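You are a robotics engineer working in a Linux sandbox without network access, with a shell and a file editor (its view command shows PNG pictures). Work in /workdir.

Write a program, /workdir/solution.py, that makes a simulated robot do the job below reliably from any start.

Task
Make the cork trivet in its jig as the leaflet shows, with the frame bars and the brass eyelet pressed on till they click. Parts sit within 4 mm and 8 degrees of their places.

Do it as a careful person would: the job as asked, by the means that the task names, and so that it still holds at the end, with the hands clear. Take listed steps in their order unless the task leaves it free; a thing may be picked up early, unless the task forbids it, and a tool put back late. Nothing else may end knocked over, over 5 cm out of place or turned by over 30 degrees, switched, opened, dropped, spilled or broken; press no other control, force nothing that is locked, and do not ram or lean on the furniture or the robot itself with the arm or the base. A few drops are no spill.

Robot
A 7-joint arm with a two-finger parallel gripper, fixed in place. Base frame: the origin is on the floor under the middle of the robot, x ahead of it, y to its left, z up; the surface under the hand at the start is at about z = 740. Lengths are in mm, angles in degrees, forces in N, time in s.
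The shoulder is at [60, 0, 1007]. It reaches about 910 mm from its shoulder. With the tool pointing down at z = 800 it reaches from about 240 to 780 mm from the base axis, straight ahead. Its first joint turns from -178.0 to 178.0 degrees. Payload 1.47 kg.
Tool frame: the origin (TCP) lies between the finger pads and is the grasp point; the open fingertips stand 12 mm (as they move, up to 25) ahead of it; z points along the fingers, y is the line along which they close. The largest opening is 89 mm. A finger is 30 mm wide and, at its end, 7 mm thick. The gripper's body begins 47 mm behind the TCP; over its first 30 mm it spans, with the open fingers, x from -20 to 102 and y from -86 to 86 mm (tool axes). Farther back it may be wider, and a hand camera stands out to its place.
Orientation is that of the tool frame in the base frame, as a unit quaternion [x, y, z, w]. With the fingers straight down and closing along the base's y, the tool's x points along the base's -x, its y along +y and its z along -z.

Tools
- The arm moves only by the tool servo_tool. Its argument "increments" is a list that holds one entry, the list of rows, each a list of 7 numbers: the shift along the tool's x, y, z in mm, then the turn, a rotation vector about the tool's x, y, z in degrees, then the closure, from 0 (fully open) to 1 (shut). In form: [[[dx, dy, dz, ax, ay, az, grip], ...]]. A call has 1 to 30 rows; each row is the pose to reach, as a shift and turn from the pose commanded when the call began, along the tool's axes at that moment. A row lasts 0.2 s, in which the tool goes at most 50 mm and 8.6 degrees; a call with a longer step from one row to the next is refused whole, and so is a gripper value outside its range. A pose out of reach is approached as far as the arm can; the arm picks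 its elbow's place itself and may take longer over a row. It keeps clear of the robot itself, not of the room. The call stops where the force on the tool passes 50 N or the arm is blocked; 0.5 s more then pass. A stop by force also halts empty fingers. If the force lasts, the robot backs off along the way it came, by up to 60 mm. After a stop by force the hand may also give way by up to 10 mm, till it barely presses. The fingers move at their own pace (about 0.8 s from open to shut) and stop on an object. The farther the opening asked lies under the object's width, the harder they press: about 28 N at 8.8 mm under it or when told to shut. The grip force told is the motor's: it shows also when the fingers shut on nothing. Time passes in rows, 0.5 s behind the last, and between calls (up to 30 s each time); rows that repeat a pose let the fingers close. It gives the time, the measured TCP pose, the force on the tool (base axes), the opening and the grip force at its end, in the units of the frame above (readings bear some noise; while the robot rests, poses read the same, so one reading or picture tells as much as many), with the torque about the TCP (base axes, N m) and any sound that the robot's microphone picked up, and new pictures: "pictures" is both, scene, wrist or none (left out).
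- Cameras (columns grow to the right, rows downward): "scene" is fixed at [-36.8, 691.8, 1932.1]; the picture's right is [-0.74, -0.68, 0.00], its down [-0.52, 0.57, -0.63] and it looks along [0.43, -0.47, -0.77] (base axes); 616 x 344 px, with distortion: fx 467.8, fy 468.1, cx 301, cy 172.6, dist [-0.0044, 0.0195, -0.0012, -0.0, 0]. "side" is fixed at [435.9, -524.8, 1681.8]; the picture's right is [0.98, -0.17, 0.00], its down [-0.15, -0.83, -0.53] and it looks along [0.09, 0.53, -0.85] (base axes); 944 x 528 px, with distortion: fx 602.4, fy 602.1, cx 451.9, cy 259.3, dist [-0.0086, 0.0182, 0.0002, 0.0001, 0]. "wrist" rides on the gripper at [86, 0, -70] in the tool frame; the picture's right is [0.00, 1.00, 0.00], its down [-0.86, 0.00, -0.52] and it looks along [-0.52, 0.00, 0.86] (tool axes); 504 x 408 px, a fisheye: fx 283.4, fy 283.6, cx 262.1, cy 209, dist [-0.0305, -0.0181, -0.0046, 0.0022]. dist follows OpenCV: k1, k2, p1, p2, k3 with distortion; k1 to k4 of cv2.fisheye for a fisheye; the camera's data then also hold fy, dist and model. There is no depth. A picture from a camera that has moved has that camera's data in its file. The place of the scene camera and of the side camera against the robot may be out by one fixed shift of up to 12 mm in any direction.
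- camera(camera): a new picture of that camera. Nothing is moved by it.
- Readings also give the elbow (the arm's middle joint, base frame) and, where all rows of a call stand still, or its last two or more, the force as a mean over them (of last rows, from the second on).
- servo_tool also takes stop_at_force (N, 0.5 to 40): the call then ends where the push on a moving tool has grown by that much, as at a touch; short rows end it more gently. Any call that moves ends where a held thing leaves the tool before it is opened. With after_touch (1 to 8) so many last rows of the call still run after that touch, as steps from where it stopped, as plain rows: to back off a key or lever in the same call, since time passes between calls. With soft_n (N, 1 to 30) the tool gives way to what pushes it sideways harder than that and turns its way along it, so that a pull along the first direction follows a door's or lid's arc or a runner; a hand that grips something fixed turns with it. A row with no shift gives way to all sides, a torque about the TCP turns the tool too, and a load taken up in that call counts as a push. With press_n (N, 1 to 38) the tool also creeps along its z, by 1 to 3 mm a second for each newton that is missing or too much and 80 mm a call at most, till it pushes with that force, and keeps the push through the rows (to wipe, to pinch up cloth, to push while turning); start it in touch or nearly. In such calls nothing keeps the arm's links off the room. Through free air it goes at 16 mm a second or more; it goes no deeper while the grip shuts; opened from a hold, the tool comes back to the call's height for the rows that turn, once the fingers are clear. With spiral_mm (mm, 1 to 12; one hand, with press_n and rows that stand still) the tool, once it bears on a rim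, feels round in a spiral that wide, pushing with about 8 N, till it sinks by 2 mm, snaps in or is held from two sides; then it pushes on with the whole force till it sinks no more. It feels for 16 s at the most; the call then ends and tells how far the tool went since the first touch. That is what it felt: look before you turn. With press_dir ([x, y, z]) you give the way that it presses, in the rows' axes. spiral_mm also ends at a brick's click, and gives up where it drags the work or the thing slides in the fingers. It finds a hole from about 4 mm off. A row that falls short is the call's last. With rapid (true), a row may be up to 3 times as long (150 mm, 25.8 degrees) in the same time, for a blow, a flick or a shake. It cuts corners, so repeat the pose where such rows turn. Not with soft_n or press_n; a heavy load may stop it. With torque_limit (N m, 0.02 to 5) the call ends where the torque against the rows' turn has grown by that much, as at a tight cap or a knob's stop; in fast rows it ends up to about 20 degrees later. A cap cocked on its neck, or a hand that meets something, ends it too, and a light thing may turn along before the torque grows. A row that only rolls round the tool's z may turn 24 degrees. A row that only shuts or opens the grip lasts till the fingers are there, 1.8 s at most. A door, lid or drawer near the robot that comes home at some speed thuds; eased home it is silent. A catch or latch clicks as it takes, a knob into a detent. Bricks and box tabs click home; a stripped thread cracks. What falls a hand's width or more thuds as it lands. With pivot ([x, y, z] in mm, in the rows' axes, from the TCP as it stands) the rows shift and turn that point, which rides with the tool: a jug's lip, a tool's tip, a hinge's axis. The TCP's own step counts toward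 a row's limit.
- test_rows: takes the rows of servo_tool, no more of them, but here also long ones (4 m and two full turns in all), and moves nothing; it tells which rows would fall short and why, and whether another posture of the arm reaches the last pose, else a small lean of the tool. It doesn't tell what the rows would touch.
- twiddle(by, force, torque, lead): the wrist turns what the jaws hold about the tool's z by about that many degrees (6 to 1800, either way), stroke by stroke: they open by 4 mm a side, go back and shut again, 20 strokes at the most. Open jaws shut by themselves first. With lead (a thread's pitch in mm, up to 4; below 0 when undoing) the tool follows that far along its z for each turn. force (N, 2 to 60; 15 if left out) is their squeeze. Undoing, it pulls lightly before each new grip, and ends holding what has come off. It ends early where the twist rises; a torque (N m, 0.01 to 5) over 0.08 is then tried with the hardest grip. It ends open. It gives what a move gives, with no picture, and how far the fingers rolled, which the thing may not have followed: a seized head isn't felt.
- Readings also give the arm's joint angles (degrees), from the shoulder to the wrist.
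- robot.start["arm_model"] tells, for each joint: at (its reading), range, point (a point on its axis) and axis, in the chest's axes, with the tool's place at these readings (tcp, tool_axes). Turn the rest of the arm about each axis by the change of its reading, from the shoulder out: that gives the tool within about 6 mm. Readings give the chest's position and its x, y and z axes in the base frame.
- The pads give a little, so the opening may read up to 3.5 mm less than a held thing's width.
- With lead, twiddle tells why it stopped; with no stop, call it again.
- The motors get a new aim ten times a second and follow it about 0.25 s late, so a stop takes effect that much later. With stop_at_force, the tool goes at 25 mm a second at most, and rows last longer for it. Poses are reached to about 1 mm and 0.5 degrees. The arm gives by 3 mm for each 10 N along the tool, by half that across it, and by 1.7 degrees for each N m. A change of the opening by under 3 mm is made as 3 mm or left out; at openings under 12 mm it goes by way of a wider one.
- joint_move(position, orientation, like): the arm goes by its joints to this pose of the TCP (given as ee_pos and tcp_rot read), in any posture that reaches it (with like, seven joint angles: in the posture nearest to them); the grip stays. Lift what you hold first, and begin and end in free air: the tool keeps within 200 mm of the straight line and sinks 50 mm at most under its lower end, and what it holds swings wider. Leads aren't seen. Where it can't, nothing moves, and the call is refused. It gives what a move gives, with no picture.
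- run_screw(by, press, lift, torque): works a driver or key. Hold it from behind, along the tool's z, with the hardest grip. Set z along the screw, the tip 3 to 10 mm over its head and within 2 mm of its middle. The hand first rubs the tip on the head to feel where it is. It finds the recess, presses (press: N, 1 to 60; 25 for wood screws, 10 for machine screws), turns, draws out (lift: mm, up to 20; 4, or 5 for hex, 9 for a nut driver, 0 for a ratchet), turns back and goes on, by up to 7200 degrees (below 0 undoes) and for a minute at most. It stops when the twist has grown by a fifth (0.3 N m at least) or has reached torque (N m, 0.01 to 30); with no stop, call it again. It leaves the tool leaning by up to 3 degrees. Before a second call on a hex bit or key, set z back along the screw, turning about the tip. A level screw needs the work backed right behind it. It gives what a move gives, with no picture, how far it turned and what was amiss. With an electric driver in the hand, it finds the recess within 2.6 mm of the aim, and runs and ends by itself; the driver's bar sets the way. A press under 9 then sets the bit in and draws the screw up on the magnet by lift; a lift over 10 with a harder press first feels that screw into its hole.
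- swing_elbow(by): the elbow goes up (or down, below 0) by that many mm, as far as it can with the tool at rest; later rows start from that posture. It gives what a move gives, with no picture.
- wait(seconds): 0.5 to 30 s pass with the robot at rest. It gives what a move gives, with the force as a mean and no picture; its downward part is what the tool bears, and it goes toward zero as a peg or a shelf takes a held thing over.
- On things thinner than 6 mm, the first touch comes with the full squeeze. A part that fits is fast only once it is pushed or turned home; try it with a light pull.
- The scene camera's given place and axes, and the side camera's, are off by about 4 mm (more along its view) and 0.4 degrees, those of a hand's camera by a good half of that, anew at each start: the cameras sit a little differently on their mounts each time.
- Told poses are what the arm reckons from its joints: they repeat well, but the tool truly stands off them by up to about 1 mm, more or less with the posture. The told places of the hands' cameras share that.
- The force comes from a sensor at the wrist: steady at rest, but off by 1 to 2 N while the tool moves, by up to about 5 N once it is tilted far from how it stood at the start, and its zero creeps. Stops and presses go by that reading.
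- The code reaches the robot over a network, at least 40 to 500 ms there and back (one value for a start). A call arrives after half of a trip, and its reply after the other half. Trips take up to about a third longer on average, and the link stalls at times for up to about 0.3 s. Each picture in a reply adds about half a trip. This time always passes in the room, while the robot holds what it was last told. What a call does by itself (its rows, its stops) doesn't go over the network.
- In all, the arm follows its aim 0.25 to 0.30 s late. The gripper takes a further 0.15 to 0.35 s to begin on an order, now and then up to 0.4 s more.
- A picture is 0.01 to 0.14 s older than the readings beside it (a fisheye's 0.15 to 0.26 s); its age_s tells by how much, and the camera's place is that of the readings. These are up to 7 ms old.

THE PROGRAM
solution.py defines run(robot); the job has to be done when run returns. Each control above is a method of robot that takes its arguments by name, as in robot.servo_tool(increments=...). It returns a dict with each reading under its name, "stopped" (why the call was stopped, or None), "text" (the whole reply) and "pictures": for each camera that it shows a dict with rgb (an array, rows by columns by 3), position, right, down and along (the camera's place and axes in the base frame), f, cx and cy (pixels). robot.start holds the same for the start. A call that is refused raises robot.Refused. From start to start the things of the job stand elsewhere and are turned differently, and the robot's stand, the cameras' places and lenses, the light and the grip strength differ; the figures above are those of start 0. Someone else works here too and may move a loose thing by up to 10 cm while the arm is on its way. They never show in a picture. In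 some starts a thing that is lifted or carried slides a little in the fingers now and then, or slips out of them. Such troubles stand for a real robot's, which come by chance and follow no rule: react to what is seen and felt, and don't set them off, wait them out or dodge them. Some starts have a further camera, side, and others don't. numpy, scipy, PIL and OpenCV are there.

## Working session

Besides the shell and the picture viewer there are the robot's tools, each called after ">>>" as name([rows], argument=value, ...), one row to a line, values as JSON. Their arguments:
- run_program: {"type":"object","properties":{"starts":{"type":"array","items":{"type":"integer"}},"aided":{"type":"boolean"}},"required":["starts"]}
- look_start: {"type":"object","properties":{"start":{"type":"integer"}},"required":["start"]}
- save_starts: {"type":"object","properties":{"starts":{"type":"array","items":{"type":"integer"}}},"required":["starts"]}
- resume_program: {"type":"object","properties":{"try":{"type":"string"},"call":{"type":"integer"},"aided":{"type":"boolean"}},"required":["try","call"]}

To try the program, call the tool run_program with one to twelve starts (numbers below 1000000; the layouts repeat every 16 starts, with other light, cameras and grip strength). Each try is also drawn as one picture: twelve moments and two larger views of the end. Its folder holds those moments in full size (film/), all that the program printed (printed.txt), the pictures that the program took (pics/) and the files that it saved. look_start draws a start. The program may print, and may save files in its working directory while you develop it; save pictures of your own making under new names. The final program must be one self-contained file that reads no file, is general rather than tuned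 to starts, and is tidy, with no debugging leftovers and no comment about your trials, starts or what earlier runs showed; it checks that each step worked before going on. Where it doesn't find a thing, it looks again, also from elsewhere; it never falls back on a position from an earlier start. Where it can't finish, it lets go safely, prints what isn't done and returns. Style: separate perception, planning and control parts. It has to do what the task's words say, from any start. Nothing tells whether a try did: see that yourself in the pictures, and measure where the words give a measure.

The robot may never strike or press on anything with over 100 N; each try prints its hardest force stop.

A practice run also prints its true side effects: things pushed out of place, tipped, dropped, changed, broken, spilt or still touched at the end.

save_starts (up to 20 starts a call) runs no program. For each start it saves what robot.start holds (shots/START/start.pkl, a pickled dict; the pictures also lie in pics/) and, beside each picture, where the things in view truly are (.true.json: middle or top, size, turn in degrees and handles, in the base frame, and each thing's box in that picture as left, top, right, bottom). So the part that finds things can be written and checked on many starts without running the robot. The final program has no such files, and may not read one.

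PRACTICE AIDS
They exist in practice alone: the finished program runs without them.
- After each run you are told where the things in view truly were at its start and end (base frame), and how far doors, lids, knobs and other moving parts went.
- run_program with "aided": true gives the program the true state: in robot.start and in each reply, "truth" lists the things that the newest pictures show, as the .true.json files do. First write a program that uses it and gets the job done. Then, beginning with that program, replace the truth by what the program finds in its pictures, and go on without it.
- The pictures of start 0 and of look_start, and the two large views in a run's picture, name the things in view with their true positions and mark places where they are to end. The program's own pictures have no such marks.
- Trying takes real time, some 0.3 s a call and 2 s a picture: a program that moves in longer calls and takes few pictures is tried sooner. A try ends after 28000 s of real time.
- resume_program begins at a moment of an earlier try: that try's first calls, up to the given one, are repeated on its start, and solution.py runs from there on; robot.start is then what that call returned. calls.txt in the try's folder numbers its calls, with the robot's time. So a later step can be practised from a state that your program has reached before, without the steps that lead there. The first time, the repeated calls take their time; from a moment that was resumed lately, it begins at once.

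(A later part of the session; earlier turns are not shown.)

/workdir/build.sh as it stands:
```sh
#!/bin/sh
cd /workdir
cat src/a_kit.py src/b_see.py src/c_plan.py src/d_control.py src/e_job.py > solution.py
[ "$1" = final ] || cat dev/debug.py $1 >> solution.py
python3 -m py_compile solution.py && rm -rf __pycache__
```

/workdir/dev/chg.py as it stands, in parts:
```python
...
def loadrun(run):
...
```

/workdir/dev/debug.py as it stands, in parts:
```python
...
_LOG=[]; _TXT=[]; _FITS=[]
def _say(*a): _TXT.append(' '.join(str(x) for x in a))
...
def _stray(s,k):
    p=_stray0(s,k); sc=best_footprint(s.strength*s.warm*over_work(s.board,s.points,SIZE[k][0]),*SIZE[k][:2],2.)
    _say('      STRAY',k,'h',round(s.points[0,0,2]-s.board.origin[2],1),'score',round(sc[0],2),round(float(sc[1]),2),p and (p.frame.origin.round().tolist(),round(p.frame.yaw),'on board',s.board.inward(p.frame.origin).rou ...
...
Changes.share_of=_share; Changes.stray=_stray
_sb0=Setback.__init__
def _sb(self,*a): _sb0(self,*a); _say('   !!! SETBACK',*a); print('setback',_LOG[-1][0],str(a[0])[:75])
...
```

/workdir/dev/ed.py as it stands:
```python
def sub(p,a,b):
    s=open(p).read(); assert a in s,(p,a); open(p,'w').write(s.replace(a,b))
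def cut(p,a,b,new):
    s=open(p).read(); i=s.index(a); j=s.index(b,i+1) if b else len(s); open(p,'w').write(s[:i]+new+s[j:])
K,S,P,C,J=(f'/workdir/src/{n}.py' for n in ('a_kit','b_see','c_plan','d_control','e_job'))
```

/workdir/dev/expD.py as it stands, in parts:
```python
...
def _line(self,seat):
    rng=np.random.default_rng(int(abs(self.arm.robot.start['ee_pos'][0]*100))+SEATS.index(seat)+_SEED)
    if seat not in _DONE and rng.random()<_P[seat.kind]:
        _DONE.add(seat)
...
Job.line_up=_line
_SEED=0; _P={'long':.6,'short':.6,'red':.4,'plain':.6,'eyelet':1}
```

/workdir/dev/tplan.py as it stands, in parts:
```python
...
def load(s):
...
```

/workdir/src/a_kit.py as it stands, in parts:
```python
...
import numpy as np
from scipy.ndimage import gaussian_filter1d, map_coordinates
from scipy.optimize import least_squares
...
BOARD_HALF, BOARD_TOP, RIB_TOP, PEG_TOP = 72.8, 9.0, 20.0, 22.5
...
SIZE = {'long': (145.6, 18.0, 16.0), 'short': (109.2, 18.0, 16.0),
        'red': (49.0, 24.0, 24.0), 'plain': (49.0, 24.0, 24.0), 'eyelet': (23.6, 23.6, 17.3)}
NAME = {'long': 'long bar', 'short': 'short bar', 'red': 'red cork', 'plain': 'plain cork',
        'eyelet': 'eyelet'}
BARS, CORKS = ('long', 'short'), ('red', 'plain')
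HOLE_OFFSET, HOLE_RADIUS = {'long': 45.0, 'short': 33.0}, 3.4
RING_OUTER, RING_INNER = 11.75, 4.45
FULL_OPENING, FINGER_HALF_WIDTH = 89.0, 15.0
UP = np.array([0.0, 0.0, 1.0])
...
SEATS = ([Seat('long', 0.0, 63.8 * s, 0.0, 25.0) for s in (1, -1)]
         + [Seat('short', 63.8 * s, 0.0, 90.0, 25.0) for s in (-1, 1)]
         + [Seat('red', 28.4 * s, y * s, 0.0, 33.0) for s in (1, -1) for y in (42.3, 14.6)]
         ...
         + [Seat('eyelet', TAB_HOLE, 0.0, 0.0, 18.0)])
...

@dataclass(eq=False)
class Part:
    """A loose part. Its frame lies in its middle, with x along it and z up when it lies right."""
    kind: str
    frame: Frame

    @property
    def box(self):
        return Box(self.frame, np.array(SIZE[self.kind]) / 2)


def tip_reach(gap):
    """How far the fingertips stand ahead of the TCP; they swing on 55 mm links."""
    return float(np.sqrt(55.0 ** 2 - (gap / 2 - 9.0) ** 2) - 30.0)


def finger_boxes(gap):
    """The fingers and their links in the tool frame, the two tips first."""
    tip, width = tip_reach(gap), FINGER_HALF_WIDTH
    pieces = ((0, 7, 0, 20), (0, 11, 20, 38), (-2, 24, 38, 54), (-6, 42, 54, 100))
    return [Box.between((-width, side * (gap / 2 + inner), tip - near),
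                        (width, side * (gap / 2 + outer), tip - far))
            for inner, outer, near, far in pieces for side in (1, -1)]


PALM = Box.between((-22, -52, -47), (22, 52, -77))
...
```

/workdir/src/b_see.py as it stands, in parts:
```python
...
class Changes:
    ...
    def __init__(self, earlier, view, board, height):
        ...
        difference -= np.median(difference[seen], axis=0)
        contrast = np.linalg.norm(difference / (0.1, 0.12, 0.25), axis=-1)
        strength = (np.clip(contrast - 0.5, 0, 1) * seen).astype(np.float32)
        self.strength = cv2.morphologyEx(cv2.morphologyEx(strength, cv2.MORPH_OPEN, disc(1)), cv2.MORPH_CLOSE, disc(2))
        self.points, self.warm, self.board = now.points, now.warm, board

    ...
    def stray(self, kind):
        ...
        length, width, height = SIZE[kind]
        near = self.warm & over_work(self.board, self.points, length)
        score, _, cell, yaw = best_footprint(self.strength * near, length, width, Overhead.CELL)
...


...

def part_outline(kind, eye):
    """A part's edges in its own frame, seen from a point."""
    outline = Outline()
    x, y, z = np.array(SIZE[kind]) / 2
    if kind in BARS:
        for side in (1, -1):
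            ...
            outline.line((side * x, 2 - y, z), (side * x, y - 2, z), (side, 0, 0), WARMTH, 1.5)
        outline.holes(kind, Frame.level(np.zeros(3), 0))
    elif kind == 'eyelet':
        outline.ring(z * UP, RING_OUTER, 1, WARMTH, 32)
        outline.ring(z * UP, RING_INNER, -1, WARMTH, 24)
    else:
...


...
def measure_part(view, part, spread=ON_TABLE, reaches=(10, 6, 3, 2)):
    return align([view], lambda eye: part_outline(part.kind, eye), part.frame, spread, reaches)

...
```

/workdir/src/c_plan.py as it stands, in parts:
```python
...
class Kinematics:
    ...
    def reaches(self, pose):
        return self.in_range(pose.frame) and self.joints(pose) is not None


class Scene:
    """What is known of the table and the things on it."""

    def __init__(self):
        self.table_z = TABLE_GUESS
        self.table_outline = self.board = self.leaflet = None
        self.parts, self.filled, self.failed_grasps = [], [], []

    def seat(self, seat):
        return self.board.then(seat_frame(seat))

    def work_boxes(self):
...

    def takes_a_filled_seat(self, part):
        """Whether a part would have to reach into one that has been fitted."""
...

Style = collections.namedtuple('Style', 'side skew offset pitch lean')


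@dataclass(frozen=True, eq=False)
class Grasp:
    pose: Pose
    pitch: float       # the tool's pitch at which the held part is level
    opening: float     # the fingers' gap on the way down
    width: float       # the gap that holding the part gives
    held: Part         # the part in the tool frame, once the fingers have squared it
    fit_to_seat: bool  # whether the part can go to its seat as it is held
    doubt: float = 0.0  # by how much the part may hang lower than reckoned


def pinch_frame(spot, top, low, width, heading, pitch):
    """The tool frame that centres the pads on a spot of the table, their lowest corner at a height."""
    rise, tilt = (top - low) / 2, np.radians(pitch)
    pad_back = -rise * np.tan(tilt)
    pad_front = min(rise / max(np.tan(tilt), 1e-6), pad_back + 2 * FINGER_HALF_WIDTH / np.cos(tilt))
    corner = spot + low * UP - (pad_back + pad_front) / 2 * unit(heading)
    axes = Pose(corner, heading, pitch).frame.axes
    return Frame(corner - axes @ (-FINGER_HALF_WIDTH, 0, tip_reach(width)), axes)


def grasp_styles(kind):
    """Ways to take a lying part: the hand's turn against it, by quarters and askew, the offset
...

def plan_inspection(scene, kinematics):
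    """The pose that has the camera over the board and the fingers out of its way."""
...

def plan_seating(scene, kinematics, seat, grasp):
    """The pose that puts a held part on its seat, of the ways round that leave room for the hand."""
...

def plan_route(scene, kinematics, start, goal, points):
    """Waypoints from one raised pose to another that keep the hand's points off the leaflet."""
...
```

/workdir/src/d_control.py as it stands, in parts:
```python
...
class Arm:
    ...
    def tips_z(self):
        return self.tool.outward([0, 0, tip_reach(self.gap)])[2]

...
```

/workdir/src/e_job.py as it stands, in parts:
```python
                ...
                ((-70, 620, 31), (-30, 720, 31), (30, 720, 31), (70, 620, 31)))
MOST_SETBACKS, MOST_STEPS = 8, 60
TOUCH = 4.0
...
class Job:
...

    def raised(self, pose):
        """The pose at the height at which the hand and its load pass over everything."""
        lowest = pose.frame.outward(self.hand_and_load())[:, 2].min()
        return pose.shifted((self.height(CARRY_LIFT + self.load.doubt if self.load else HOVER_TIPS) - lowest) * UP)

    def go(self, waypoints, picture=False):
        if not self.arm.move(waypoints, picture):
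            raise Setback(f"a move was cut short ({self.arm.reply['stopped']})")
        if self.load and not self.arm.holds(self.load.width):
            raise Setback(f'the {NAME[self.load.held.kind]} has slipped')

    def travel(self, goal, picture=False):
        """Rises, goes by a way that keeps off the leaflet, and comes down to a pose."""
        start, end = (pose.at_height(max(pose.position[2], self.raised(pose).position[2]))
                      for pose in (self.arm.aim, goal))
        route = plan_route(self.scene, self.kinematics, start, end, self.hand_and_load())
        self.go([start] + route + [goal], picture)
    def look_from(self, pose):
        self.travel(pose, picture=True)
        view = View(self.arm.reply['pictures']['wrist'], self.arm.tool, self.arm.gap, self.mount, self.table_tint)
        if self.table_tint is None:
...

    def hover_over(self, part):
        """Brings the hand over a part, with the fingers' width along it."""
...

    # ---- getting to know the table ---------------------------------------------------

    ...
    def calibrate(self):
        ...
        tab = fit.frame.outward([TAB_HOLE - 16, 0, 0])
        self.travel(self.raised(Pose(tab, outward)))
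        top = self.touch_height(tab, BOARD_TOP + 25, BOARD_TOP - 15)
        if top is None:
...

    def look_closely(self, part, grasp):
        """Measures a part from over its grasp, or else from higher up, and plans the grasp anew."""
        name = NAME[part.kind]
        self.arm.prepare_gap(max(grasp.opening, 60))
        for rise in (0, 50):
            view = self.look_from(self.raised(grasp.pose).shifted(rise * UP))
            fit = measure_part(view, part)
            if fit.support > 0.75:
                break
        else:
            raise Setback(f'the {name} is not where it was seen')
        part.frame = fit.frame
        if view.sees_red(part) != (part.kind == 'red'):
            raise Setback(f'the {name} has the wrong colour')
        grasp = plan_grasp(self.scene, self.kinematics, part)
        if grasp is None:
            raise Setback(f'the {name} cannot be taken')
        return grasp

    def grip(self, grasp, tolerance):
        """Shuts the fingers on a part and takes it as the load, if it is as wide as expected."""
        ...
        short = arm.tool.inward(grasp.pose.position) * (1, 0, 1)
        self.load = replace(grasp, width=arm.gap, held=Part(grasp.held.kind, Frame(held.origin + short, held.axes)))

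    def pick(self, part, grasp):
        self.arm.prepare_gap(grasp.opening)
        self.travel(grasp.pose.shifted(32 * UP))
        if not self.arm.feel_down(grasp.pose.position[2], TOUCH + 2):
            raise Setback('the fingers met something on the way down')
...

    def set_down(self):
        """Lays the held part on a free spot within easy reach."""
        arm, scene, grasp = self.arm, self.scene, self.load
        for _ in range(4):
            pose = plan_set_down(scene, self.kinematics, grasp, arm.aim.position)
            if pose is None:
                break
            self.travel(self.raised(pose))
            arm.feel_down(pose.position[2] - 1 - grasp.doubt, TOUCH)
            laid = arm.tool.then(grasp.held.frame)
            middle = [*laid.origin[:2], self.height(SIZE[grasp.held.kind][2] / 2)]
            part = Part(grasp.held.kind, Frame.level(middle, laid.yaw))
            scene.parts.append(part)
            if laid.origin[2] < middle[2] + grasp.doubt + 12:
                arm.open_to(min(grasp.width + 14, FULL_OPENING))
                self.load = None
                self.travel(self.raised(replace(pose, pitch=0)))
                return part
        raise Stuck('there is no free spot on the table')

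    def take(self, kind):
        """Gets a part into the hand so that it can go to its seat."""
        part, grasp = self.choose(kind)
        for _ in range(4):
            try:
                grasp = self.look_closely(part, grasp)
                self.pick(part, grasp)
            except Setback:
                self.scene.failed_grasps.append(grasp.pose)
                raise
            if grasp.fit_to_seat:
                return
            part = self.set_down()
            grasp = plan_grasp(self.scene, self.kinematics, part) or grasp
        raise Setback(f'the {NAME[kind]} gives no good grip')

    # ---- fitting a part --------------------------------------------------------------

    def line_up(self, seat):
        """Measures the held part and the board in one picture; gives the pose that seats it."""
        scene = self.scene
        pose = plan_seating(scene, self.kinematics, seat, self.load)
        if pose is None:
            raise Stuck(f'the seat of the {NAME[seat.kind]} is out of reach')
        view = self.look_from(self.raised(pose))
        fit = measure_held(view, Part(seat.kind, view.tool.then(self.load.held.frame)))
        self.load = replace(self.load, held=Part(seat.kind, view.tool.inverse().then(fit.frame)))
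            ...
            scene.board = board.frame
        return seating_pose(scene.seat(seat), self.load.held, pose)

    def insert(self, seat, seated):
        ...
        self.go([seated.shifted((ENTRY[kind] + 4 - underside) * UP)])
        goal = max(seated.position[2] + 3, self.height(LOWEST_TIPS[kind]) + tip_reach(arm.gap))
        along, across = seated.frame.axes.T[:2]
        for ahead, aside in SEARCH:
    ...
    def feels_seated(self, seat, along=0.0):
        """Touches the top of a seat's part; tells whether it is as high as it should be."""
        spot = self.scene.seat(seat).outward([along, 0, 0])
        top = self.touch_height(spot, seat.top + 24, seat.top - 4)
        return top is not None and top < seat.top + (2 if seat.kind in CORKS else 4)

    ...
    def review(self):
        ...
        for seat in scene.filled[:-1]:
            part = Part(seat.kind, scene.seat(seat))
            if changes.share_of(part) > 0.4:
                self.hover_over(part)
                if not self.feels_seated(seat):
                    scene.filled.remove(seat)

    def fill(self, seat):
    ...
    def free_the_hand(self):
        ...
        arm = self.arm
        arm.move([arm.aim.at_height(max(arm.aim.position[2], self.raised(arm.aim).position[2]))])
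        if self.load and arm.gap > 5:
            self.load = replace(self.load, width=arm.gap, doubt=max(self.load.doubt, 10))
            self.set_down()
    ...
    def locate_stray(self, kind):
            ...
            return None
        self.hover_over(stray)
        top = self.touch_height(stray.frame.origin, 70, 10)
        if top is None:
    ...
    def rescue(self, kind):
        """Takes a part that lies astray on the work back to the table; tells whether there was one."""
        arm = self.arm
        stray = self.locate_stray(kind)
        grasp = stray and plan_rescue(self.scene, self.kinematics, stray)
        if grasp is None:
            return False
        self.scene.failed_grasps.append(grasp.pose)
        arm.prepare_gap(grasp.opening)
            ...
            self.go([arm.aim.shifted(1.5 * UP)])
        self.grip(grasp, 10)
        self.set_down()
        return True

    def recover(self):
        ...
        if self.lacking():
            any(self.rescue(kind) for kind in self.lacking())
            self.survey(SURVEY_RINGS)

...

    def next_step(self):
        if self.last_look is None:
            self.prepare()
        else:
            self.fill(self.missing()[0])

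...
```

View /workdir/v.png

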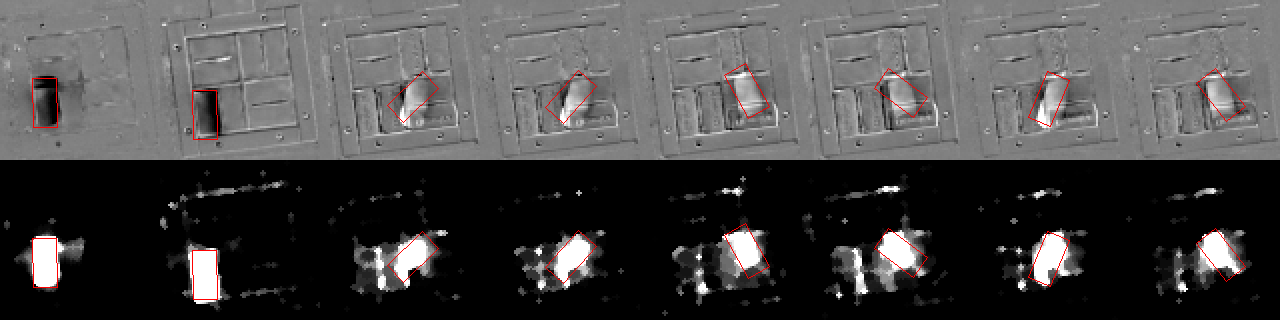

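```bash
cd /workdir && cp -r src /tmp/src_bak2 && cat > /tmp/e.py <<'EOF'
exec(open('/workdir/dev/ed.py').read())
# ---------------- kit
sub(K,"RING_OUTER, RING_INNER = 11.75, 4.45\n","HEAD_RADIUS, HEAD_HEIGHT, SHANK_RADIUS, BORE_RADIUS = 11.75, 8.8, 7.4, 4.45\nRIGHT, ON_SIDE, ON_HEAD = 'right', 'on its side', 'on its head'  # how a part may lie\n")
cut(K,"@dataclass(eq=False)\nclass Part:","def tip_reach",'''@dataclass(eq=False)
class Part:
    """A part. Its frame lies in its middle, with x along it and z up. An eyelet on its side has
    its frame in the middle of its head, with x toward the shank."""
    kind: str
    frame: Frame
    lie: str = RIGHT

    @property
    def size(self):
        x, y, z = SIZE[self.kind]
        return (x, y, z) if self.lie != ON_SIDE else (x, z, y) if self.kind in BARS else (x, y, y)

    @property
    def box(self):
        return Box(self.frame, np.array(self.size) / 2)

    def lying(self, table_z, lie):
        """The part where it is, but lying level on the table."""
        part = replace(self, lie=lie)
        part.frame = Frame.level([*self.frame.origin[:2], table_z + part.size[2] / 2], self.frame.yaw)
        return part


''')
# ---------------- perception
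sub(S,"RING_OUTER","HEAD_RADIUS"); sub(S,"RING_INNER","BORE_RADIUS")
sub(S,'''def part_outline(kind, eye):
    """A part's edges in its own frame, seen from a point."""
    outline = Outline()
    x, y, z = np.array(SIZE[kind]) / 2
''','''def part_outline(part, eye):
    """A part's edges in its own frame, seen from a point."""
    outline, kind = Outline(), part.kind
    x, y, z = part.box.half
''')
sub(S,"        outline.holes(kind, Frame.level(np.zeros(3), 0))\n","        if part.lie == RIGHT:\n            outline.holes(kind, Frame.level(np.zeros(3), 0))\n")
sub(S,"part_outline(part.kind, eye)","part_outline(part, eye)")
sub(S,'''        contrast = np.linalg.norm(difference / (0.1, 0.12, 0.25), axis=-1)
''','''        difference[..., 2] *= np.where(difference[..., 2] < 0, 0.3, 1)  # mere shade counts for little
        contrast = np.linalg.norm(difference / (0.1, 0.12, 0.25), axis=-1)
''')
sub(S,"        self.points, self.warm, self.board = now.points, now.warm, board","        self.points, self.warm, self.red, self.board = now.points, now.warm, now.tone[..., 0] > RED, board")
sub(S,"near = self.warm & over_work","near = self.warm & (self.red == (kind == 'red')) & over_work")
open(S,'a').write('''

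def eyelet_shape(tilt):
    """The rims of the head and of the shank, round the head's middle, with the shank swung
    from straight down toward x."""
    rims = np.array([unit(angle) for angle in range(0, 360, 15)])
    head, shank = ([radius * rims + z * UP for z in heights] for radius, heights in (
        (HEAD_RADIUS, (HEAD_HEIGHT / 2, -HEAD_HEIGHT / 2)), (SHANK_RADIUS, (0, HEAD_HEIGHT / 2 - SIZE['eyelet'][2]))))
    return np.array([np.vstack(head), np.vstack(shank)]) @ turn((0, tilt, 0))


def eyelet_as_it_lies(views, part, table_z):
    """Tries the eyelet's ways to lie against its silhouettes; gives the best, or None."""
    silhouettes = []
    for view in views:
        near = np.zeros_like(view.clear)
        reach = Box(part.frame, np.array([20, 20, 14])).skin(20)
        cv2.fillConvexPoly(near, cv2.convexHull(np.round(view.project(reach)).astype(np.int32)), 1)
        brass = next(blobs((view.tone @ (1, 0.75, 0) > 2 * WARM) & (near > 0)), None)
        if brass is None:
            return None
        silhouettes.append(binary_fill_holes(brass))

    def drawn(view, shape):
        mask = np.zeros_like(view.clear)
        for piece in view.project(shape):
            cv2.fillConvexPoly(mask, cv2.convexHull(np.round(16 * piece).astype(np.int32)), 1, shift=4)
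        return mask

    def middle(mask):
        moments = cv2.moments(mask.astype(np.uint8), True)
        return np.array([moments['m10'], moments['m01']]) / max(moments['m00'], 1)

    def overlap(lie, tilt, yaw):
        shape, frame = eyelet_shape(tilt), Frame.level(part.frame.origin, yaw)
        frame.origin[2] = table_z - shape[..., 2].min()
        slopes = np.vstack([(view.project(frame.origin + np.eye(3)[:2]) - view.project(frame.origin)).T
                            for view in views])
        for _ in range(2):
            misses = [middle(seen) - middle(drawn(view, frame.outward(shape)))
                      for view, seen in zip(views, silhouettes)]
            frame.origin[:2] += np.linalg.lstsq(slopes, np.concatenate(misses), rcond=None)[0]
        masks = [drawn(view, frame.outward(shape)) > 0 for view in views]
        share = np.mean([(mask & seen).sum() / (mask | seen).sum() for mask, seen in zip(masks, silhouettes)])
        return share, Part('eyelet', frame).lying(table_z, lie)

    ways = [(RIGHT, 0, 0), (ON_HEAD, 180, 0), *itertools.product([ON_SIDE], (63, 90), range(0, 360, 10))]
    share, best = max(itertools.starmap(overlap, ways), key=lambda result: result[0])
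    return best if share > 0.75 else None


def part_as_it_lies(views, part, table_z):
    """A part measured in close views, whichever way it lies; None if it is not there."""
    for lie in (RIGHT, ON_SIDE) if part.kind in BARS else (RIGHT,):
        fit = measure_part(views[-1], part.lying(table_z, lie))
        if fit.support > 0.8:
            return Part(part.kind, fit.frame, lie)
    return eyelet_as_it_lies(views, part, table_z) if part.kind == 'eyelet' and len(views) > 1 else None
''')
sub(K,"from scipy.ndimage import gaussian_filter1d","from scipy.ndimage import binary_fill_holes, gaussian_filter1d")
# ---------------- planning
sub(P,'''        return self.in_range(pose.frame) and self.joints(pose) is not None
''','''        return self.in_range(pose.frame) and self.joints(pose) is not None

    def drawn_in(self, pose):
        """The pose, moved toward the robot as little as its reach asks."""
        inward = -unit(self.azimuth(pose.position))
        poses = (pose.shifted(step * inward) for step in range(0, 120, 3))
        return next(filter(self.reaches, poses), pose)

    def tilted(self, tool, pivot):
        """The pose of a tool frame, tilted about a point as little as its reach asks; or None."""
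        axis = unit(self.azimuth(pivot) - 90)
        poses = (self.pose_of(tool.turned_about(pivot, tilt * axis)) for tilt in range(15))
        return next((pose for pose in poses if self.reaches(pose.shifted(35 * UP))), None)
''')
cut(P,"Style = collections.namedtuple","def pinch_frame",'''Style = collections.namedtuple('Style', 'side skew offset pitch lean')
TURN_OVER_PITCH = 58.0  # an eyelet is taken at this pitch to be swung toward its right side
TURN_OVER = {'long': (0.0, 55.0), 'short': (0.0, 55.0), 'eyelet': (-18.0, 0.0)}  # pitch and lean to lay it


@dataclass(frozen=True, eq=False)
class Grasp:
    pose: Pose
    opening: float  # the fingers' gap on the way down
    width: float    # the gap that holding the part gives
    held: Part      # the part in the tool frame, once the fingers have squared it
    apt: bool       # whether it allows the next step: seating, or turning over what lies wrong
    pitch: float    # the tool's pitch at which the held part is level
    doubt: float    # by how much the part may hang lower than reckoned

    @property
    def fit_to_seat(self):
        return self.apt and self.held.lie == RIGHT

    @property
    def turns_over(self):
        return self.apt and self.held.lie != RIGHT


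''')
cut(P,"def grasp_styles","def plan_inspection",'''def grasp_styles(part):
    """Ways to take a lying part: the hand's turn against it, by quarters and askew, the offset
    along it, and the hand's pitch and lean."""
    if part.kind in BARS:
        reach = part.size[0] / 2 - FINGER_HALF_WIDTH
        ways = itertools.product((0, 180), (0, 15, -15, 30, -30, 45, -45),
                                 (0, 8, -8, reach / 2, -reach / 2, reach - 8, 8 - reach))
    elif part.kind in CORKS:
        ways = [*itertools.product((90, 270), (0, 8, -8, 15, -15), [0]),
                *itertools.product((0, 180), (0, 12, -12, 24, -24, 36, -36), [0])]
    elif part.lie == ON_SIDE:
        ways = itertools.product((0, 180), (0, 15, -15, 30, -30, 45, -45), [0])
    else:
        ways = itertools.product(range(0, 360, 15), [0], [0])
    return [Style(*way, pitch, lean) for way in ways for pitch in (*range(0, 51, 5), TURN_OVER_PITCH)
            for lean in (0, 7, -7, 14, -14, 21, -21)]


def is_apt(part, style):
    if style.lean or style.skew or abs(style.offset) > 8:
        return False
    if part.kind == 'eyelet' and part.lie != RIGHT:
        return style.pitch == TURN_OVER_PITCH and (part.lie == ON_HEAD or style.side == 0)
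    return style.pitch == 0 and (part.kind not in CORKS or style.side % 180 == 90)


def work_out_grasp(scene, kinematics, part, style, heading):
    """The grasp of a style, or None if it is out of reach or leaves no room for the hand."""
    length, thickness, top = part.size
    by_ends = part.kind in CORKS and style.side % 180 == 90
    width, breadth = (length, thickness) if by_ends else (thickness, 2 * FINGER_HALF_WIDTH)
    skew, slant = np.radians(abs(style.skew)), np.sin(np.radians(abs(style.lean)))
    span = width / np.cos(skew) + breadth * np.tan(skew)
    apt, low = is_apt(part, style), max(3.5, 8 - style.pitch / 5, 2.5 + (span / 2 + 14) * slant)
    if part.lie == ON_HEAD:
        top, low = HEAD_HEIGHT, 2.5 + (span / 2 + 14) * slant
    elif apt and part.lie == RIGHT:
        low = PINCH_HEIGHT[part.kind]
    if low + slant * width / 2 > top - 5:
        return None
    spot = part.frame.outward([style.offset, 0, 0]) * (1, 1, 0) + scene.table_z * UP
    upright = pinch_frame(spot, top, low, width, heading, style.pitch)
    tool = upright.turned_about(spot + top / 2 * UP, style.lean * unit(heading))
    pose = Pose.of(tool, heading)
    if not kinematics.in_range(tool) or scene.failed_before(pose):
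        return None
    swept = [replace(part, frame=part.frame.turned_about(spot, share * style.skew * UP)) for share in (0.5, 1)]
    for spare in (14 if style.lean else 18, 11, 7):
        opening = round(span + spare)
        if opening <= FULL_OPENING and scene.has_room(tool.outward(hand_points(opening)), part):
            if style.skew and min(scene.room(step.box.skin(6), part) for step in swept) < -PART_MARGIN:
                return None
            held = replace(part, frame=upright.inverse().then(swept[-1].frame))
            grasp = Grasp(pose, opening, width, held, apt, style.pitch, slant * width / 2)
            return grasp if kinematics.reaches(pose) else None
    return None


def plan_grasp(scene, kinematics, part, only_apt=False):
    """The simplest grasp that the arm reaches with room for the hand, or None."""
    azimuth, yaw = kinematics.azimuth(part.frame.origin), part.frame.yaw
    options = []
    for style in grasp_styles(part):
        twist, apt = wrap(yaw + style.side + style.skew - azimuth), is_apt(part, style)
        if (apt or not only_apt) and abs(twist) < (170 if style.pitch < 15 else 80 if style.pitch < 50 else 20):
            cost = (200 * (not apt) + style.pitch * (1 + abs(twist) / 40) + 2 * abs(style.lean)
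                    + 0.8 * abs(style.skew) + 0.4 * abs(style.offset) + 0.03 * abs(twist))
            options.append((cost, style, azimuth + twist))
    grasps = (work_out_grasp(scene, kinematics, part, style, heading) for _, style, heading in sorted(options))
    return next(filter(None, grasps), None)


def plan_rescue(scene, kinematics, part):
    """A deep, wide grasp for a part that lies on the work, tilted as it may be; or None."""
    length, thickness, height = part.size
    sunk = part.frame.origin[2] + height / 2 < scene.table_z + 38
    if part.kind in BARS:
        ways = [(side, offset, thickness) for side in (0, 180) for offset in (0, 15, -15, 30, -30)]
    elif part.kind in CORKS:
        ways = [(side, 0, length if side % 180 else thickness) for side in range(0, 360, 90)]
    else:
        ways = [(side, 0, thickness) for side in range(0, 360, 30)]
    options = []
    for (side, offset, width), spare in itertools.product(ways, (28, 14)):
        tips = part.frame.outward([offset, 0, -height / 2 - 3])
        tips[2] = max(tips[2], scene.table_z + 3.5)
        upright = Pose(tips + tip_reach(width) * UP, part.frame.yaw + side).frame
        pose = kinematics.tilted(upright, tips)
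        hand = upright.outward(hand_points(round(width + spare)))
        blocked = next((rise for rise in range(0, 30, 2) if scene.room(hand + rise * UP) > -PART_MARGIN), None)
        if pose and blocked is not None:
            cost = (blocked - 0.2 * spare + 0.1 * abs(offset) + 0.01 * abs(kinematics.twist(pose))
                    + 12 * (part.kind in CORKS and (width == length) != sunk) + 15 * scene.failed_before(pose))
            held = replace(part, frame=upright.inverse().then(part.frame))
            options.append((cost, Grasp(pose, round(width + spare), width, held, False, 0, 10 + length / 8)))
    return min(options, key=lambda option: option[0])[1] if options else None


def plan_set_down(scene, kinematics, grasp, near):
    """The pose that lays a held part on a free spot near a point, where it gives an apt grasp or
    is turned over; or None."""
    held, hand = grasp.held, hand_points(round(grasp.width + 16))
    pitch, lean = TURN_OVER[held.kind] if grasp.turns_over else (grasp.pitch, 0)
    twists = (0, 165, -165) if held.kind == 'eyelet' and held.lie == ON_SIDE and not grasp.apt else (0,)
    spots = [kinematics.polar(kinematics.azimuth(scene.board.origin) + offset, radius, scene.table_z)
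             for offset in range(-60, 61, 3) for radius in range(440, 681, 20)]
    spots.sort(key=lambda spot: np.linalg.norm(spot - near))
    for spare, spot, twist in itertools.product((45 if grasp.turns_over else 25, 8), spots, twists):
        pose = Pose(spot, kinematics.azimuth(spot) + twist, pitch, lean)
        laid = replace(held, frame=pose.frame.then(held.frame))
        shift = spot + laid.size[2] / 2 * UP - laid.frame.origin
        pose, laid.frame = pose.shifted(shift), Frame(laid.frame.origin + shift, laid.frame.axes)
        if (scene.on_table(spot, 90) and scene.room(laid.box.skin(10)) > spare
                and scene.room(pose.frame.outward(hand)) > spare / 2 and kinematics.reaches(pose)
                and (grasp.turns_over or plan_grasp(scene, kinematics, laid, only_apt=True))):
            return pose
    return None


def plan_second_look(scene, kinematics, pose):
    """A pose beside and above a given one, on the side that has more room."""
    poses = [kinematics.drawn_in(pose.shifted(side * unit(pose.heading + 90) + 30 * UP)) for side in (60, -60)]
    return max(poses, key=lambda option: scene.room(option.frame.outward(hand_points(60))))


''')
cut(P,"def plan_seating","def plan_route",'''def seating_pose(scene, kinematics, seat, side, held):
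    """The pose that puts a held part on its seat, turned by side; None if it is out of reach."""
    goal = scene.seat(seat).nudged([0, 0, 0, 0, 0, side])
    return kinematics.tilted(goal.then(held.frame.inverse()), goal.outward([0, 0, 3 - held.size[2] / 2]))


def plan_seating(scene, kinematics, seat, grasp):
    """The way round in which a held part goes to its seat with room for the hand; or None."""
    options = []
    for side in range(0, 360, 30 if seat.kind == 'eyelet' else 180):
        pose = seating_pose(scene, kinematics, seat, side, grasp.held)
        if pose:
            room = scene.room(pose.frame.outward(hand_points(round(grasp.width + 8))), work=False)
            options.append((abs(kinematics.twist(pose)) + 50 * max(2 - room, 0), side))
    return min(options)[1] if options else None


''')
sub(P,'''    def takes_a_filled_seat(self''','''    def seat_under(self, part):
        """The empty seat in which a part lies, or None."""
        for seat in SEATS:
            inside = self.seat(seat).inverse().then(part.frame)
            if (seat.kind == part.kind and seat not in self.filled and np.abs(inside.origin).max() < 3.5
                    and (part.kind == 'eyelet' or abs(wrap(inside.yaw, 180)) < 10)):
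                return seat
        return None

    def takes_a_filled_seat(self''')
# ---------------- control
sub(C,'''        return self.tool.outward([0, 0, tip_reach(self.gap)])[2]''','''        return self.tool.outward(finger_boxes(self.gap)[0].frame.origin * (0, 0, 1) + (0, 0, 10))[2]''')
sub(C,"self.tool.outward(finger_boxes(self.gap)[0].frame.origin * (0, 0, 1) + (0, 0, 10))[2]","self.tool.outward(hand_points(round(self.gap)))[:, 2].min()")
# ---------------- job
cut(J,"    def raised(self","    def go(",'''    def raised(self, pose):
        """The pose at the height at which the hand and its load pass over everything."""
        lowest = pose.frame.outward(self.hand_and_load())[:, 2].min()
        rise = self.height(CARRY_LIFT + self.load.doubt if self.load else HOVER_TIPS) - lowest
        return self.kinematics.drawn_in(pose.shifted(rise * UP))

    def at_least_raised(self, pose):
        return max(pose, self.raised(pose), key=lambda option: option.position[2])

''')
sub(J,'''        start, end = (pose.at_height(max(pose.position[2], self.raised(pose).position[2]))
                      for pose in (self.arm.aim, goal))
''','''        start, end = self.at_least_raised(self.arm.aim), self.at_least_raised(goal)
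''')
sub(J,"        self.travel(pose, picture=True)\n","        self.travel(self.kinematics.drawn_in(pose), picture=True)\n")
cut(J,"    def hover_over(self","    # ---- getting to know",'''    def touch_height(self, spot, yaw, highest, lowest):
        """Feels with shut fingers, their width along yaw, for the height of what is at a spot
        between two heights; None if nothing is."""
        arm = self.arm
        tips = np.r_[spot[:2], self.height((highest + lowest) / 2)]
        heading = arm.aim.heading + wrap(yaw - arm.aim.heading, 180)
        pose = self.kinematics.tilted(Pose(tips + tip_reach(0) * UP, heading).frame, tips)
        if pose is None:
            raise Setback('a spot on the work is out of reach')
        top = pose.shifted((highest - lowest) / 2 * UP)
        if np.linalg.norm((top.position - arm.aim.position)[:2]) < 12 and abs(top.heading - arm.aim.heading) < 12:
            self.go([arm.aim.at_height(top.position[2]), top])
        else:
            self.travel(top)
        arm.shut()
        if arm.gap > 3:
            raise Setback('something stands between the fingers')
        if arm.feel_down(top.position[2] - (highest - lowest), TOUCH):
            return None
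        return arm.tips_z - self.scene.table_z

''')
sub(J,'''        self.travel(self.raised(Pose(tab, outward)))
        top = self.touch_height(tab, BOARD_TOP + 25''','''        top = self.touch_height(tab, outward, BOARD_TOP + 25''')
cut(J,"    def look_closely(self","    def grip(",'''    def look_closely(self, part, grasp):
        """Measures a part from over its grasp, if need be also from beside, and plans the grasp anew."""
        scene, name = self.scene, NAME[part.kind]
        self.arm.prepare_gap(max(grasp.opening, 60))
        views = [self.look_from(self.raised(grasp.pose))]
        seen = part_as_it_lies(views, part, scene.table_z)
        if seen is None:
            views.append(self.look_from(plan_second_look(scene, self.kinematics, self.arm.aim)))
            seen = part_as_it_lies(views, part, scene.table_z)
        if seen is None or views[-1].sees_red(seen) != (part.kind == 'red'):
            raise Setback(f'the {name} is not where it was seen')
        part.frame, part.lie = seen.frame, seen.lie
        grasp = plan_grasp(scene, self.kinematics, part)
        if grasp is None:
            raise Setback(f'the {name} cannot be taken')
        return grasp

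''')
sub(J,"held=Part(grasp.held.kind, Frame(held.origin + short, held.axes)))","held=replace(grasp.held, frame=Frame(held.origin + short, held.axes)))")
cut(J,"    def set_down(self","    # ---- fitting a part",'''    def set_down(self):
        """Lays the held part on a free spot within easy reach, or turns it over there."""
        arm, scene, grasp = self.arm, self.scene, self.load
        for _ in range(4):
            pose = plan_set_down(scene, self.kinematics, grasp, arm.aim.position)
            if pose is None:
                break
            self.travel(self.raised(pose))
            arm.feel_down(pose.position[2] - 1 - grasp.doubt, TOUCH)
            part = replace(grasp.held, frame=arm.tool.then(grasp.held.frame)).lying(scene.table_z, grasp.held.lie)
            scene.parts.append(part)
            if arm.pose.position[2] > pose.position[2] + grasp.doubt + 14:
                continue
            if pose.lean:
                self.go([arm.aim.shifted(6 * UP)])
            arm.open_to(min(grasp.width + (8 if pose.lean else 14), FULL_OPENING))
            self.load = None
            self.go([arm.aim.shifted(-30 * pose.frame.axes[:, 2])] if pose.lean else [arm.aim])
            self.travel(self.raised(Pose(pose.position, pose.heading)))
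            return part
        raise Stuck('there is no free spot on the table')

    def take(self, kind):
        """Gets a part into the hand so that it can go to its seat."""
        part, grasp = self.choose(kind)
        for _ in range(8):
            try:
                grasp = self.look_closely(part, grasp)
                self.pick(part, grasp)
            except Setback:
                self.scene.failed_grasps.append(grasp.pose)
                raise
            if grasp.fit_to_seat:
                return
            part = self.set_down()
            if grasp.turns_over:
                self.survey(SURVEY_RINGS)
                part, grasp = self.choose(kind)
            else:
                grasp = plan_grasp(self.scene, self.kinematics, part) or grasp
        raise Setback(f'the {NAME[kind]} gives no good grip')

''')
sub(J,'''        pose = plan_seating(scene, self.kinematics, seat, self.load)
        if pose is None:
            raise Stuck(f'the seat of the {NAME[seat.kind]} is out of reach')
        view = self.look_from(self.raised(pose))
''','''        side = plan_seating(scene, self.kinematics, seat, self.load)
        if side is None:
            raise Stuck(f'the seat of the {NAME[seat.kind]} is out of reach')
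        pose = seating_pose(scene, self.kinematics, seat, side, self.load.held)
        view = self.look_from(self.raised(pose))
''')
sub(J,"        return seating_pose(scene.seat(seat), self.load.held, pose)","        seated = seating_pose(scene, self.kinematics, seat, side, self.load.held) or pose\n        return Pose.of(seated.frame, pose.heading)")
sub(J,"        goal = max(seated.position[2] + 3, self.height(LOWEST_TIPS[kind]) + tip_reach(arm.gap))\n",
"        tips = seated.frame.outward(hand_points(round(arm.gap)))[:, 2].min()\n        goal = seated.position[2] + max(3, self.height(LOWEST_TIPS[kind]) - tips)\n")
sub(J,'''        spot = self.scene.seat(seat).outward([along, 0, 0])
        top = self.touch_height(spot, seat.top + 24, seat.top - 4)
''','''        frame = self.scene.seat(seat)
        yaw = self.arm.aim.heading if seat.kind not in BARS else frame.yaw
        top = self.touch_height(frame.outward([along, 0, 0]), yaw, seat.top + 20, seat.top - 4)
''')
sub(J,'''            part = Part(seat.kind, scene.seat(seat))
            if changes.share_of(part) > 0.4:
                self.hover_over(part)
                if not self.feels_seated(seat):
                    scene.filled.remove(seat)
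''','''            if changes.share_of(Part(seat.kind, scene.seat(seat))) > 0.4 and not self.feels_seated(seat):
                scene.filled.remove(seat)
''')
sub(J,"arm.move([arm.aim.at_height(max(arm.aim.position[2], self.raised(arm.aim).position[2]))])","arm.move([self.at_least_raised(arm.aim)])")
sub(J,"self.load = replace(self.load, width=arm.gap, doubt=max(self.load.doubt, 10))","self.load = replace(self.load, width=arm.gap, apt=False, doubt=max(self.load.doubt, 10))")
sub(J,'''        self.hover_over(stray)
        top = self.touch_height(stray.frame.origin, 70, 10)''','''        top = self.touch_height(stray.frame.origin, stray.frame.yaw + 90, 75, 10)''')
sub(J,'''        """Takes a part that lies astray on the work back to the table; tells whether there was one."""
        arm = self.arm
        stray = self.locate_stray(kind)
        grasp = stray and plan_rescue(self.scene, self.kinematics, stray)
        if grasp is None:
            return False
''','''        """Takes a part that lies astray on the work back to the table, unless it fell into a seat."""
        arm = self.arm
        stray = self.locate_stray(kind)
        if stray is None:
            return
        seat = self.scene.seat_under(stray)
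        if seat:
            self.make_fast(seat, arm.clicks)
            self.review()
            return
        grasp = plan_rescue(self.scene, self.kinematics, stray)
        if grasp is None:
            return
''')
sub(J,"        self.travel(grasp.pose.shifted(32 * UP))\n        if not arm.feel_down(grasp.pose.position[2], TOUCH):","        self.travel(grasp.pose.shifted(42 * UP))\n        if not arm.feel_down(grasp.pose.position[2], TOUCH):")
sub(J,"        self.grip(grasp, 10)\n        self.set_down()\n        return True\n","        self.grip(grasp, 10)\n        self.set_down()\n")
sub(J,"            any(self.rescue(kind) for kind in self.lacking())\n","            self.rescue(self.lacking()[0])\n")
sub(J,'''    def next_step(self):
        if self.last_look is None:
            self.prepare()
        else:
''','''    def next_step(self):
        if self.last_look is None:
            self.prepare()
        elif self.missing():
''')
sub(J,"MOST_SETBACKS, MOST_STEPS = 8, 60","MOST_SETBACKS, MOST_STEPS = 12, 70")
D='/workdir/dev/debug.py'
sub(D,"s.strength*s.warm*over_work","s.strength*s.warm*(s.red==(k=='red'))*over_work")
sub(D,"_sb0=Setback","""_lies0=eyelet_as_it_lies
def eyelet_as_it_lies(v,p,z):
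    q=_lies0(v,p,z); t=[(t['centre'],t['yaw'],t.get('tilt')) for t in _LOG[-1][2].get('truth',[]) if 'eyelet' in t['name']]
    _say('      LIES',q and (q.lie,q.frame.origin.round(1).tolist(),round(q.frame.yaw)),t); return q
_sb0=Setback""")
EOF
python3 /tmp/e.py && ./build.sh && cat > /tmp/d.py <<'EOF'
exec(open('/workdir/dev/chg.py').read())
import time
L,F,board,view=loadrun('012_start43')
for a,b in ((310,320),(310,311),(335,345),(320,321)):
    t=time.time(); q=eyelet_as_it_lies([view(a),view(b)],Part('eyelet',Frame.level([760,-151,748.6],0)),board.origin[2]); print(q and (q.lie,q.frame.origin.round(1),round(q.frame.yaw)),time.time()-t)
L,F,board,view=loadrun('012_start42')
refs=[x[0] for x in L if 'inspect' in x[1] and x[2].get('pictures') and x[0] not in [f['n'] for f in F if f['who']=='stray']]
for f in [f for f in F if f['who']=='stray'][1::2]:
    n=f['n']; ref=max(r for r in refs if r<n)
    T=[t for t in L[n-1][2]['truth'] if f['kind'] in t['name'] and abs(t['centre'][0]-board.origin[0])<100 and abs(t['centre'][1]-board.origin[1])<100 and round(t['centre'][2]) not in (757,761,751)]
    if not T: continue
    p=Changes(view(ref),view(n),board,T[0]['centre'][2]+10-740).stray(f['kind'])
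    print(n,p and (p.frame.origin.round(),round(wrap(p.frame.yaw,180))),T[0]['centre'],wrap(T[0]['yaw'],180),T[0]['foot_top_z'])
EOF
python3 /tmp/d.py; python3 dev/tplan.py 9 10 11
```

```text
('on its head', array([ 761.2, -153.2,  748.3]), 0) 0.5642361640930176
('on its head', array([ 761.1, -152.8,  748.3]), 0) 0.535564661026001
('on its head', array([ 764.1, -151.6,  748.3]), 0) 0.5944592952728271
('on its head', array([ 761.3, -153.2,  748.3]), 0) 0.6046619415283203
72 (array([611.,  65., 764.]), 76) [610.0, 68.0, 758.0] 78.0 [740.0, 777.0]
160 (array([609.,  13., 770.]), 88) [608.0, 13.0, 768.0] -88.0 [744.0, 792.0]
272 (array([657.,  13., 777.]), -80) [660.0, 14.0, 775.0] -76.0 [746.0, 804.0]
291 (array([659.,  13., 777.]), -68) [662.0, 14.0, 775.0] -70.0 [747.0, 804.0]
309 (array([669.,   1., 777.]), 60) [673.0, 10.0, 775.0] 83.0 [750.0, 799.0]
327 (array([663.,   3., 776.]), 68) [667.0, 12.0, 774.0] 81.0 [746.0, 802.0]
345 (array([655.,  13., 777.]), -68) [658.0, 14.0, 775.0] -71.0 [750.0, 801.0]
363 (array([661.,   3., 776.]), 84) [665.0, 12.0, 774.0] 80.0 [747.0, 802.0]
381 (array([661.,   3., 776.]), 84) [665.0, 12.0, 774.0] 83.0 [747.0, 802.0]
399 (array([665.,   5., 776.]), 80) [669.0, 12.0, 774.0] 84.0 [745.0, 803.0]
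9
    long r 793 leaf 219 tw 67 p/l 5 -14 open 32 18.0 skew 1 [ 8.  0. 27.] J [ 33.  -1.  56. -66.] -> 119 0.1
      direct short 698 leaf 98 -42 29
10
      direct red 701 leaf 49 -144 67
11
    long r 731 leaf 70 tw 80 p/l 0 -7 open 32 18.0 skew 0 [ 0.  0. 25.] J [ 56.  -1.  55. -79.] -> 143 0.1
    long r 852 leaf 260 tw -6 p/l 20 0 open 36 18.0 skew 0 [40. -0. 41.] J [34. -3. 50.  8.] -> 212 0.2
    plain r 734 leaf 53 tw -25 p/l 5 0 open 67 49.0 skew 0 [-0. -0. 19.] J [44. -2. 63. 26.] -> 165 0.1
    red r 722 leaf 51 tw -87 p/l 0 0 open 42 24.0 skew 0 [ 0.  0. 21.] J [33. -0. 74. 87.] -> 204 0.1
```

```bash
cd /workdir && cat > /tmp/e.py <<'EOF'
exec(open('/workdir/dev/ed.py').read())
sub(J,'''        arm.shut()
        if arm.gap > 3:
            raise''','''        gap = arm.gap
        arm.shut()
        if arm.gap > 3:
            arm.open_to(gap)
            raise''')
sub('/workdir/dev/expD.py',"    if seat not in _DONE and rng","""    if seat not in _DONE and SEATS.index(seat) in _TIP:
        _DONE.add(seat); self.load=replace(self.load,held=replace(self.load.held,lie=ON_SIDE)); self.set_down(); raise Setback('tipped '+seat.kind)
    if seat not in _DONE and rng""")
sub('/workdir/dev/expD.py',"_SEED=0; _P={'long':.6,'short':.6,'red':.4,'plain':.6,'eyelet':1}","_SEED=0; _TIP=(2,); _P={'long':.4,'short':.5,'red':.25,'plain':.4,'eyelet':1}")
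EOF
python3 /tmp/e.py && ./build.sh dev/expD.py
```

```text
(no output)
```

>>> run_program(starts=[41,44,45], aided=true)

```text
start 41: the program ran to its end; ended at 857 s after 330 calls; force stops 0; side effects: none; picture: runs/013_start41/film.png
truly, at the start (base frame, mm): red stained cork middle [365.0, -284.0, 752.0], turned -170.0 degrees; red stained cork middle [290.0, -565.0, 752.0], turned -166.0 degrees; red stained cork middle [353.0, -461.0, 752.0], turned 177.0 degrees; red stained cork middle [451.0, -606.0, 752.0], turned -145.0 degrees; plain cork middle [294.0, -427.0, 752.0], turned -154.0 degrees; plain cork middle [416.0, -390.0, 752.0], turned -159.0 degrees; plain cork middle [380.0, -574.0, 752.0], turned -140.0 degrees; plain cork middle [312.0, -670.0, 752.0], turned 170.0 degrees; long frame bar middle [850.0, -80.0, 748.0], turned -120.0 degrees; short frame bar middle [665.0, -349.0, 748.0], turned -163.0 degrees; long frame bar middle [742.0, -229.0, 748.0], turned 6.0 degrees; short frame bar middle [462.0, -226.0, 748.0], turned 71.0 degrees; brass eyelet middle [728.0, -121.0, 748.0], turned 51.0 degrees
truly, at the end (base frame, mm): red stained cork middle [574.0, -368.0, 761.0], turned -146.0 degrees; red stained cork middle [589.0, -391.0, 761.0], turned -146.0 degrees; red stained cork middle [559.0, -447.0, 761.0], turned -145.0 degrees; red stained cork middle [576.0, -470.0, 761.0], turned -145.0 degrees; plain cork middle [522.0, -419.0, 761.0], turned -55.0 degrees; plain cork middle [626.0, -418.0, 761.0], turned -55.0 degrees; plain cork middle [603.0, -435.0, 761.0], turned -55.0 degrees; plain cork middle [546.0, -404.0, 761.0], turned -55.0 degrees; long frame bar middle [538.0, -367.0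, 757.0], turned -145.0 degrees; short frame bar middle [521.0, -456.0, 757.0], turned -145.0 degrees; long frame bar middle [610.0, -472.0, 757.0], turned 35.0 degrees; short frame bar middle [627.0, -383.0, 757.0], turned 35.0 degrees; brass eyelet middle [488.0, -479.0, 750.0], turned -2.0 degrees; trivet board middle [551.0, -435.0, 751.0], turned -145.0 degrees
setback 69 tipped short
setback 139 dropped red
setback 209 dropped plain
setback 281 dropped eyelet
The trivet is made.

start 44: the program ran to its end; ended at 1468 s after 430 calls; force stops 0; side effects: trivet board was pushed out of place; picture: runs/013_start44/film.png
truly, at the start (base frame, mm): red stained cork middle [408.0, 119.0, 752.0], turned -87.0 degrees; red stained cork middle [603.0, -58.0, 752.0], turned -91.0 degrees; red stained cork middle [796.0, -56.0, 752.0], turned -90.0 degrees; red stained cork middle [731.0, 36.0, 752.0], turned -93.0 degrees; plain cork middle [440.0, -47.0, 752.0], turned -102.0 degrees; plain cork middle [516.0, 107.0, 752.0], turned -88.0 degrees; plain cork middle [593.0, 15.0, 752.0], turned -92.0 degrees; plain cork middle [747.0, -94.0, 752.0], turned -95.0 degrees; long frame bar middle [695.0, 403.0, 748.0], turned -170.0 degrees; short frame bar middle [570.0, 413.0, 748.0], turned -11.0 degrees; long frame bar middle [611.0, 557.0, 748.0], turned 119.0 degrees; short frame bar middle [397.0, 529.0, 748.0], turned -55.0 degrees; brass eyelet middle [516.0, 167.0, 748.0], turned 108.0 degrees
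truly, at the end (base frame, mm): red stained cork middle [408.0, 119.0, 752.0], turned -87.0 degrees; red stained cork middle [603.0, -58.0, 752.0], turned -91.0 degrees; red stained cork middle [796.0, -56.0, 752.0], turned -90.0 degrees; red stained cork middle [731.0, 36.0, 752.0], turned -93.0 degrees; plain cork middle [440.0, -47.0, 752.0], turned -102.0 degrees; plain cork middle [516.0, 107.0, 752.0], turned -88.0 degrees; plain cork middle [593.0, 15.0, 752.0], turned -92.0 degrees; plain cork middle [747.0, -94.0, 752.0], turned -95.0 degrees; long frame bar middle [509.0, 305.0, 757.0], turned -75.0 degrees; short frame bar middle [431.0, 350.0, 757.0], turned -75.0 degrees; long frame bar middle [386.0, 272.0, 757.0], turned 105.0 degrees; short frame bar middle [443.0, 211.0, 757.0], turned -59.0 degrees; brass eyelet middle [517.0, 167.0, 749.0], turned 109.0 degrees
setback 59 dropped long
setback 111 tipped short
setback 141 dropped short
setback 158 a move was cut short (stopped in row 4: the held thing left the tool; the c
setback 187 no short bar lies where it can be taken
setback 211 no short bar lies where it can be taken
setback 235 no short bar lies where it can be taken
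setback 259 no short bar lies where it can be taken
setback 283 no short bar lies where it can be taken
setback 307 no short bar lies where it can be taken
setback 331 no short bar lies where it can be taken
setback 355 no short bar lies where it can be taken
setback 379 no short bar lies where it can be taken
setback 403 no short bar lies where it can be taken
setback 427 no short bar lies where it can be taken
Stopped: no short bar lies where it can be taken.
Not fitted: short bar, red cork, red cork, red cork, red cork, plain cork, plain cork, plain cork, plain cork, eyelet.

start 45: the program ran to its end; ended at 166 s after 65 calls; force stops 0; side effects: none; picture: runs/013_start45/film.png
truly, at the start (base frame, mm): red stained cork middle [515.0, -238.0, 752.0], turned -124.0 degrees; red stained cork middle [586.0, -357.0, 752.0], turned -95.0 degrees; red stained cork middle [667.0, -375.0, 752.0], turned -94.0 degrees; red stained cork middle [775.0, -310.0, 752.0], turned -105.0 degrees; plain cork middle [427.0, -322.0, 752.0], turned -84.0 degrees; plain cork middle [621.0, -268.0, 752.0], turned -96.0 degrees; plain cork middle [695.0, -264.0, 752.0], turned -106.0 degrees; plain cork middle [830.0, -390.0, 752.0], turned -107.0 degrees; long frame bar middle [520.0, -78.0, 748.0], turned -76.0 degrees; short frame bar middle [535.0, 71.0, 748.0], turned 17.0 degrees; long frame bar middle [634.0, 327.0, 748.0], turned 119.0 degrees; short frame bar middle [841.0, 307.0, 748.0], turned 73.0 degrees; brass eyelet middle [646.0, 89.0, 748.0], turned 65.0 degrees; trivet board middle [658.0, -102.0, 751.0], turned -94.0 degrees
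truly, at the end (base frame, mm): red stained cork middle [515.0, -238.0, 752.0], turned -124.0 degrees; red stained cork middle [586.0, -357.0, 752.0], turned -95.0 degrees; red stained cork middle [667.0, -375.0, 752.0], turned -94.0 degrees; red stained cork middle [775.0, -310.0, 752.0], turned -105.0 degrees; plain cork middle [427.0, -322.0, 752.0], turned -84.0 degrees; plain cork middle [621.0, -268.0, 752.0], turned -96.0 degrees; plain cork middle [695.0, -264.0, 752.0], turned -106.0 degrees; plain cork middle [830.0, -390.0, 752.0], turned -107.0 degrees; long frame bar middle [520.0, -78.0, 748.0], turned -76.0 degrees; short frame bar middle [535.0, 71.0, 748.0], turned 17.0 degrees; long frame bar middle [634.0, 327.0, 748.0], turned 119.0 degrees; short frame bar middle [841.0, 307.0, 748.0], turned 73.0 degrees; brass eyelet middle [646.0, 89.0, 748.0], turned 65.0 degrees
setback 11 a move was cut short (None)
setback 13 a move was cut short (None)
setback 25 a move was cut short (None)
setback 36 a move was cut short (None)
setback 47 a move was cut short (None)
setback 49 a move was cut short (None)
setback 51 a move was cut short (None)
setback 53 a move was cut short (None)
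setback 55 a move was cut short (None)
setback 57 a move was cut short (None)
setback 59 a move was cut short (None)
setback 61 a move was cut short (None)
setback 63 a move was cut short (None)
Stopped: a move was cut short (None).
setback 65 a move was cut short (None)
The hand could not be withdrawn: a move was cut short (None).
Not fitted: long bar, long bar, short bar, short bar, red cork, red cork, red cork, red cork, plain cork, plain cork, plain cork, plain cork, eyelet.
```

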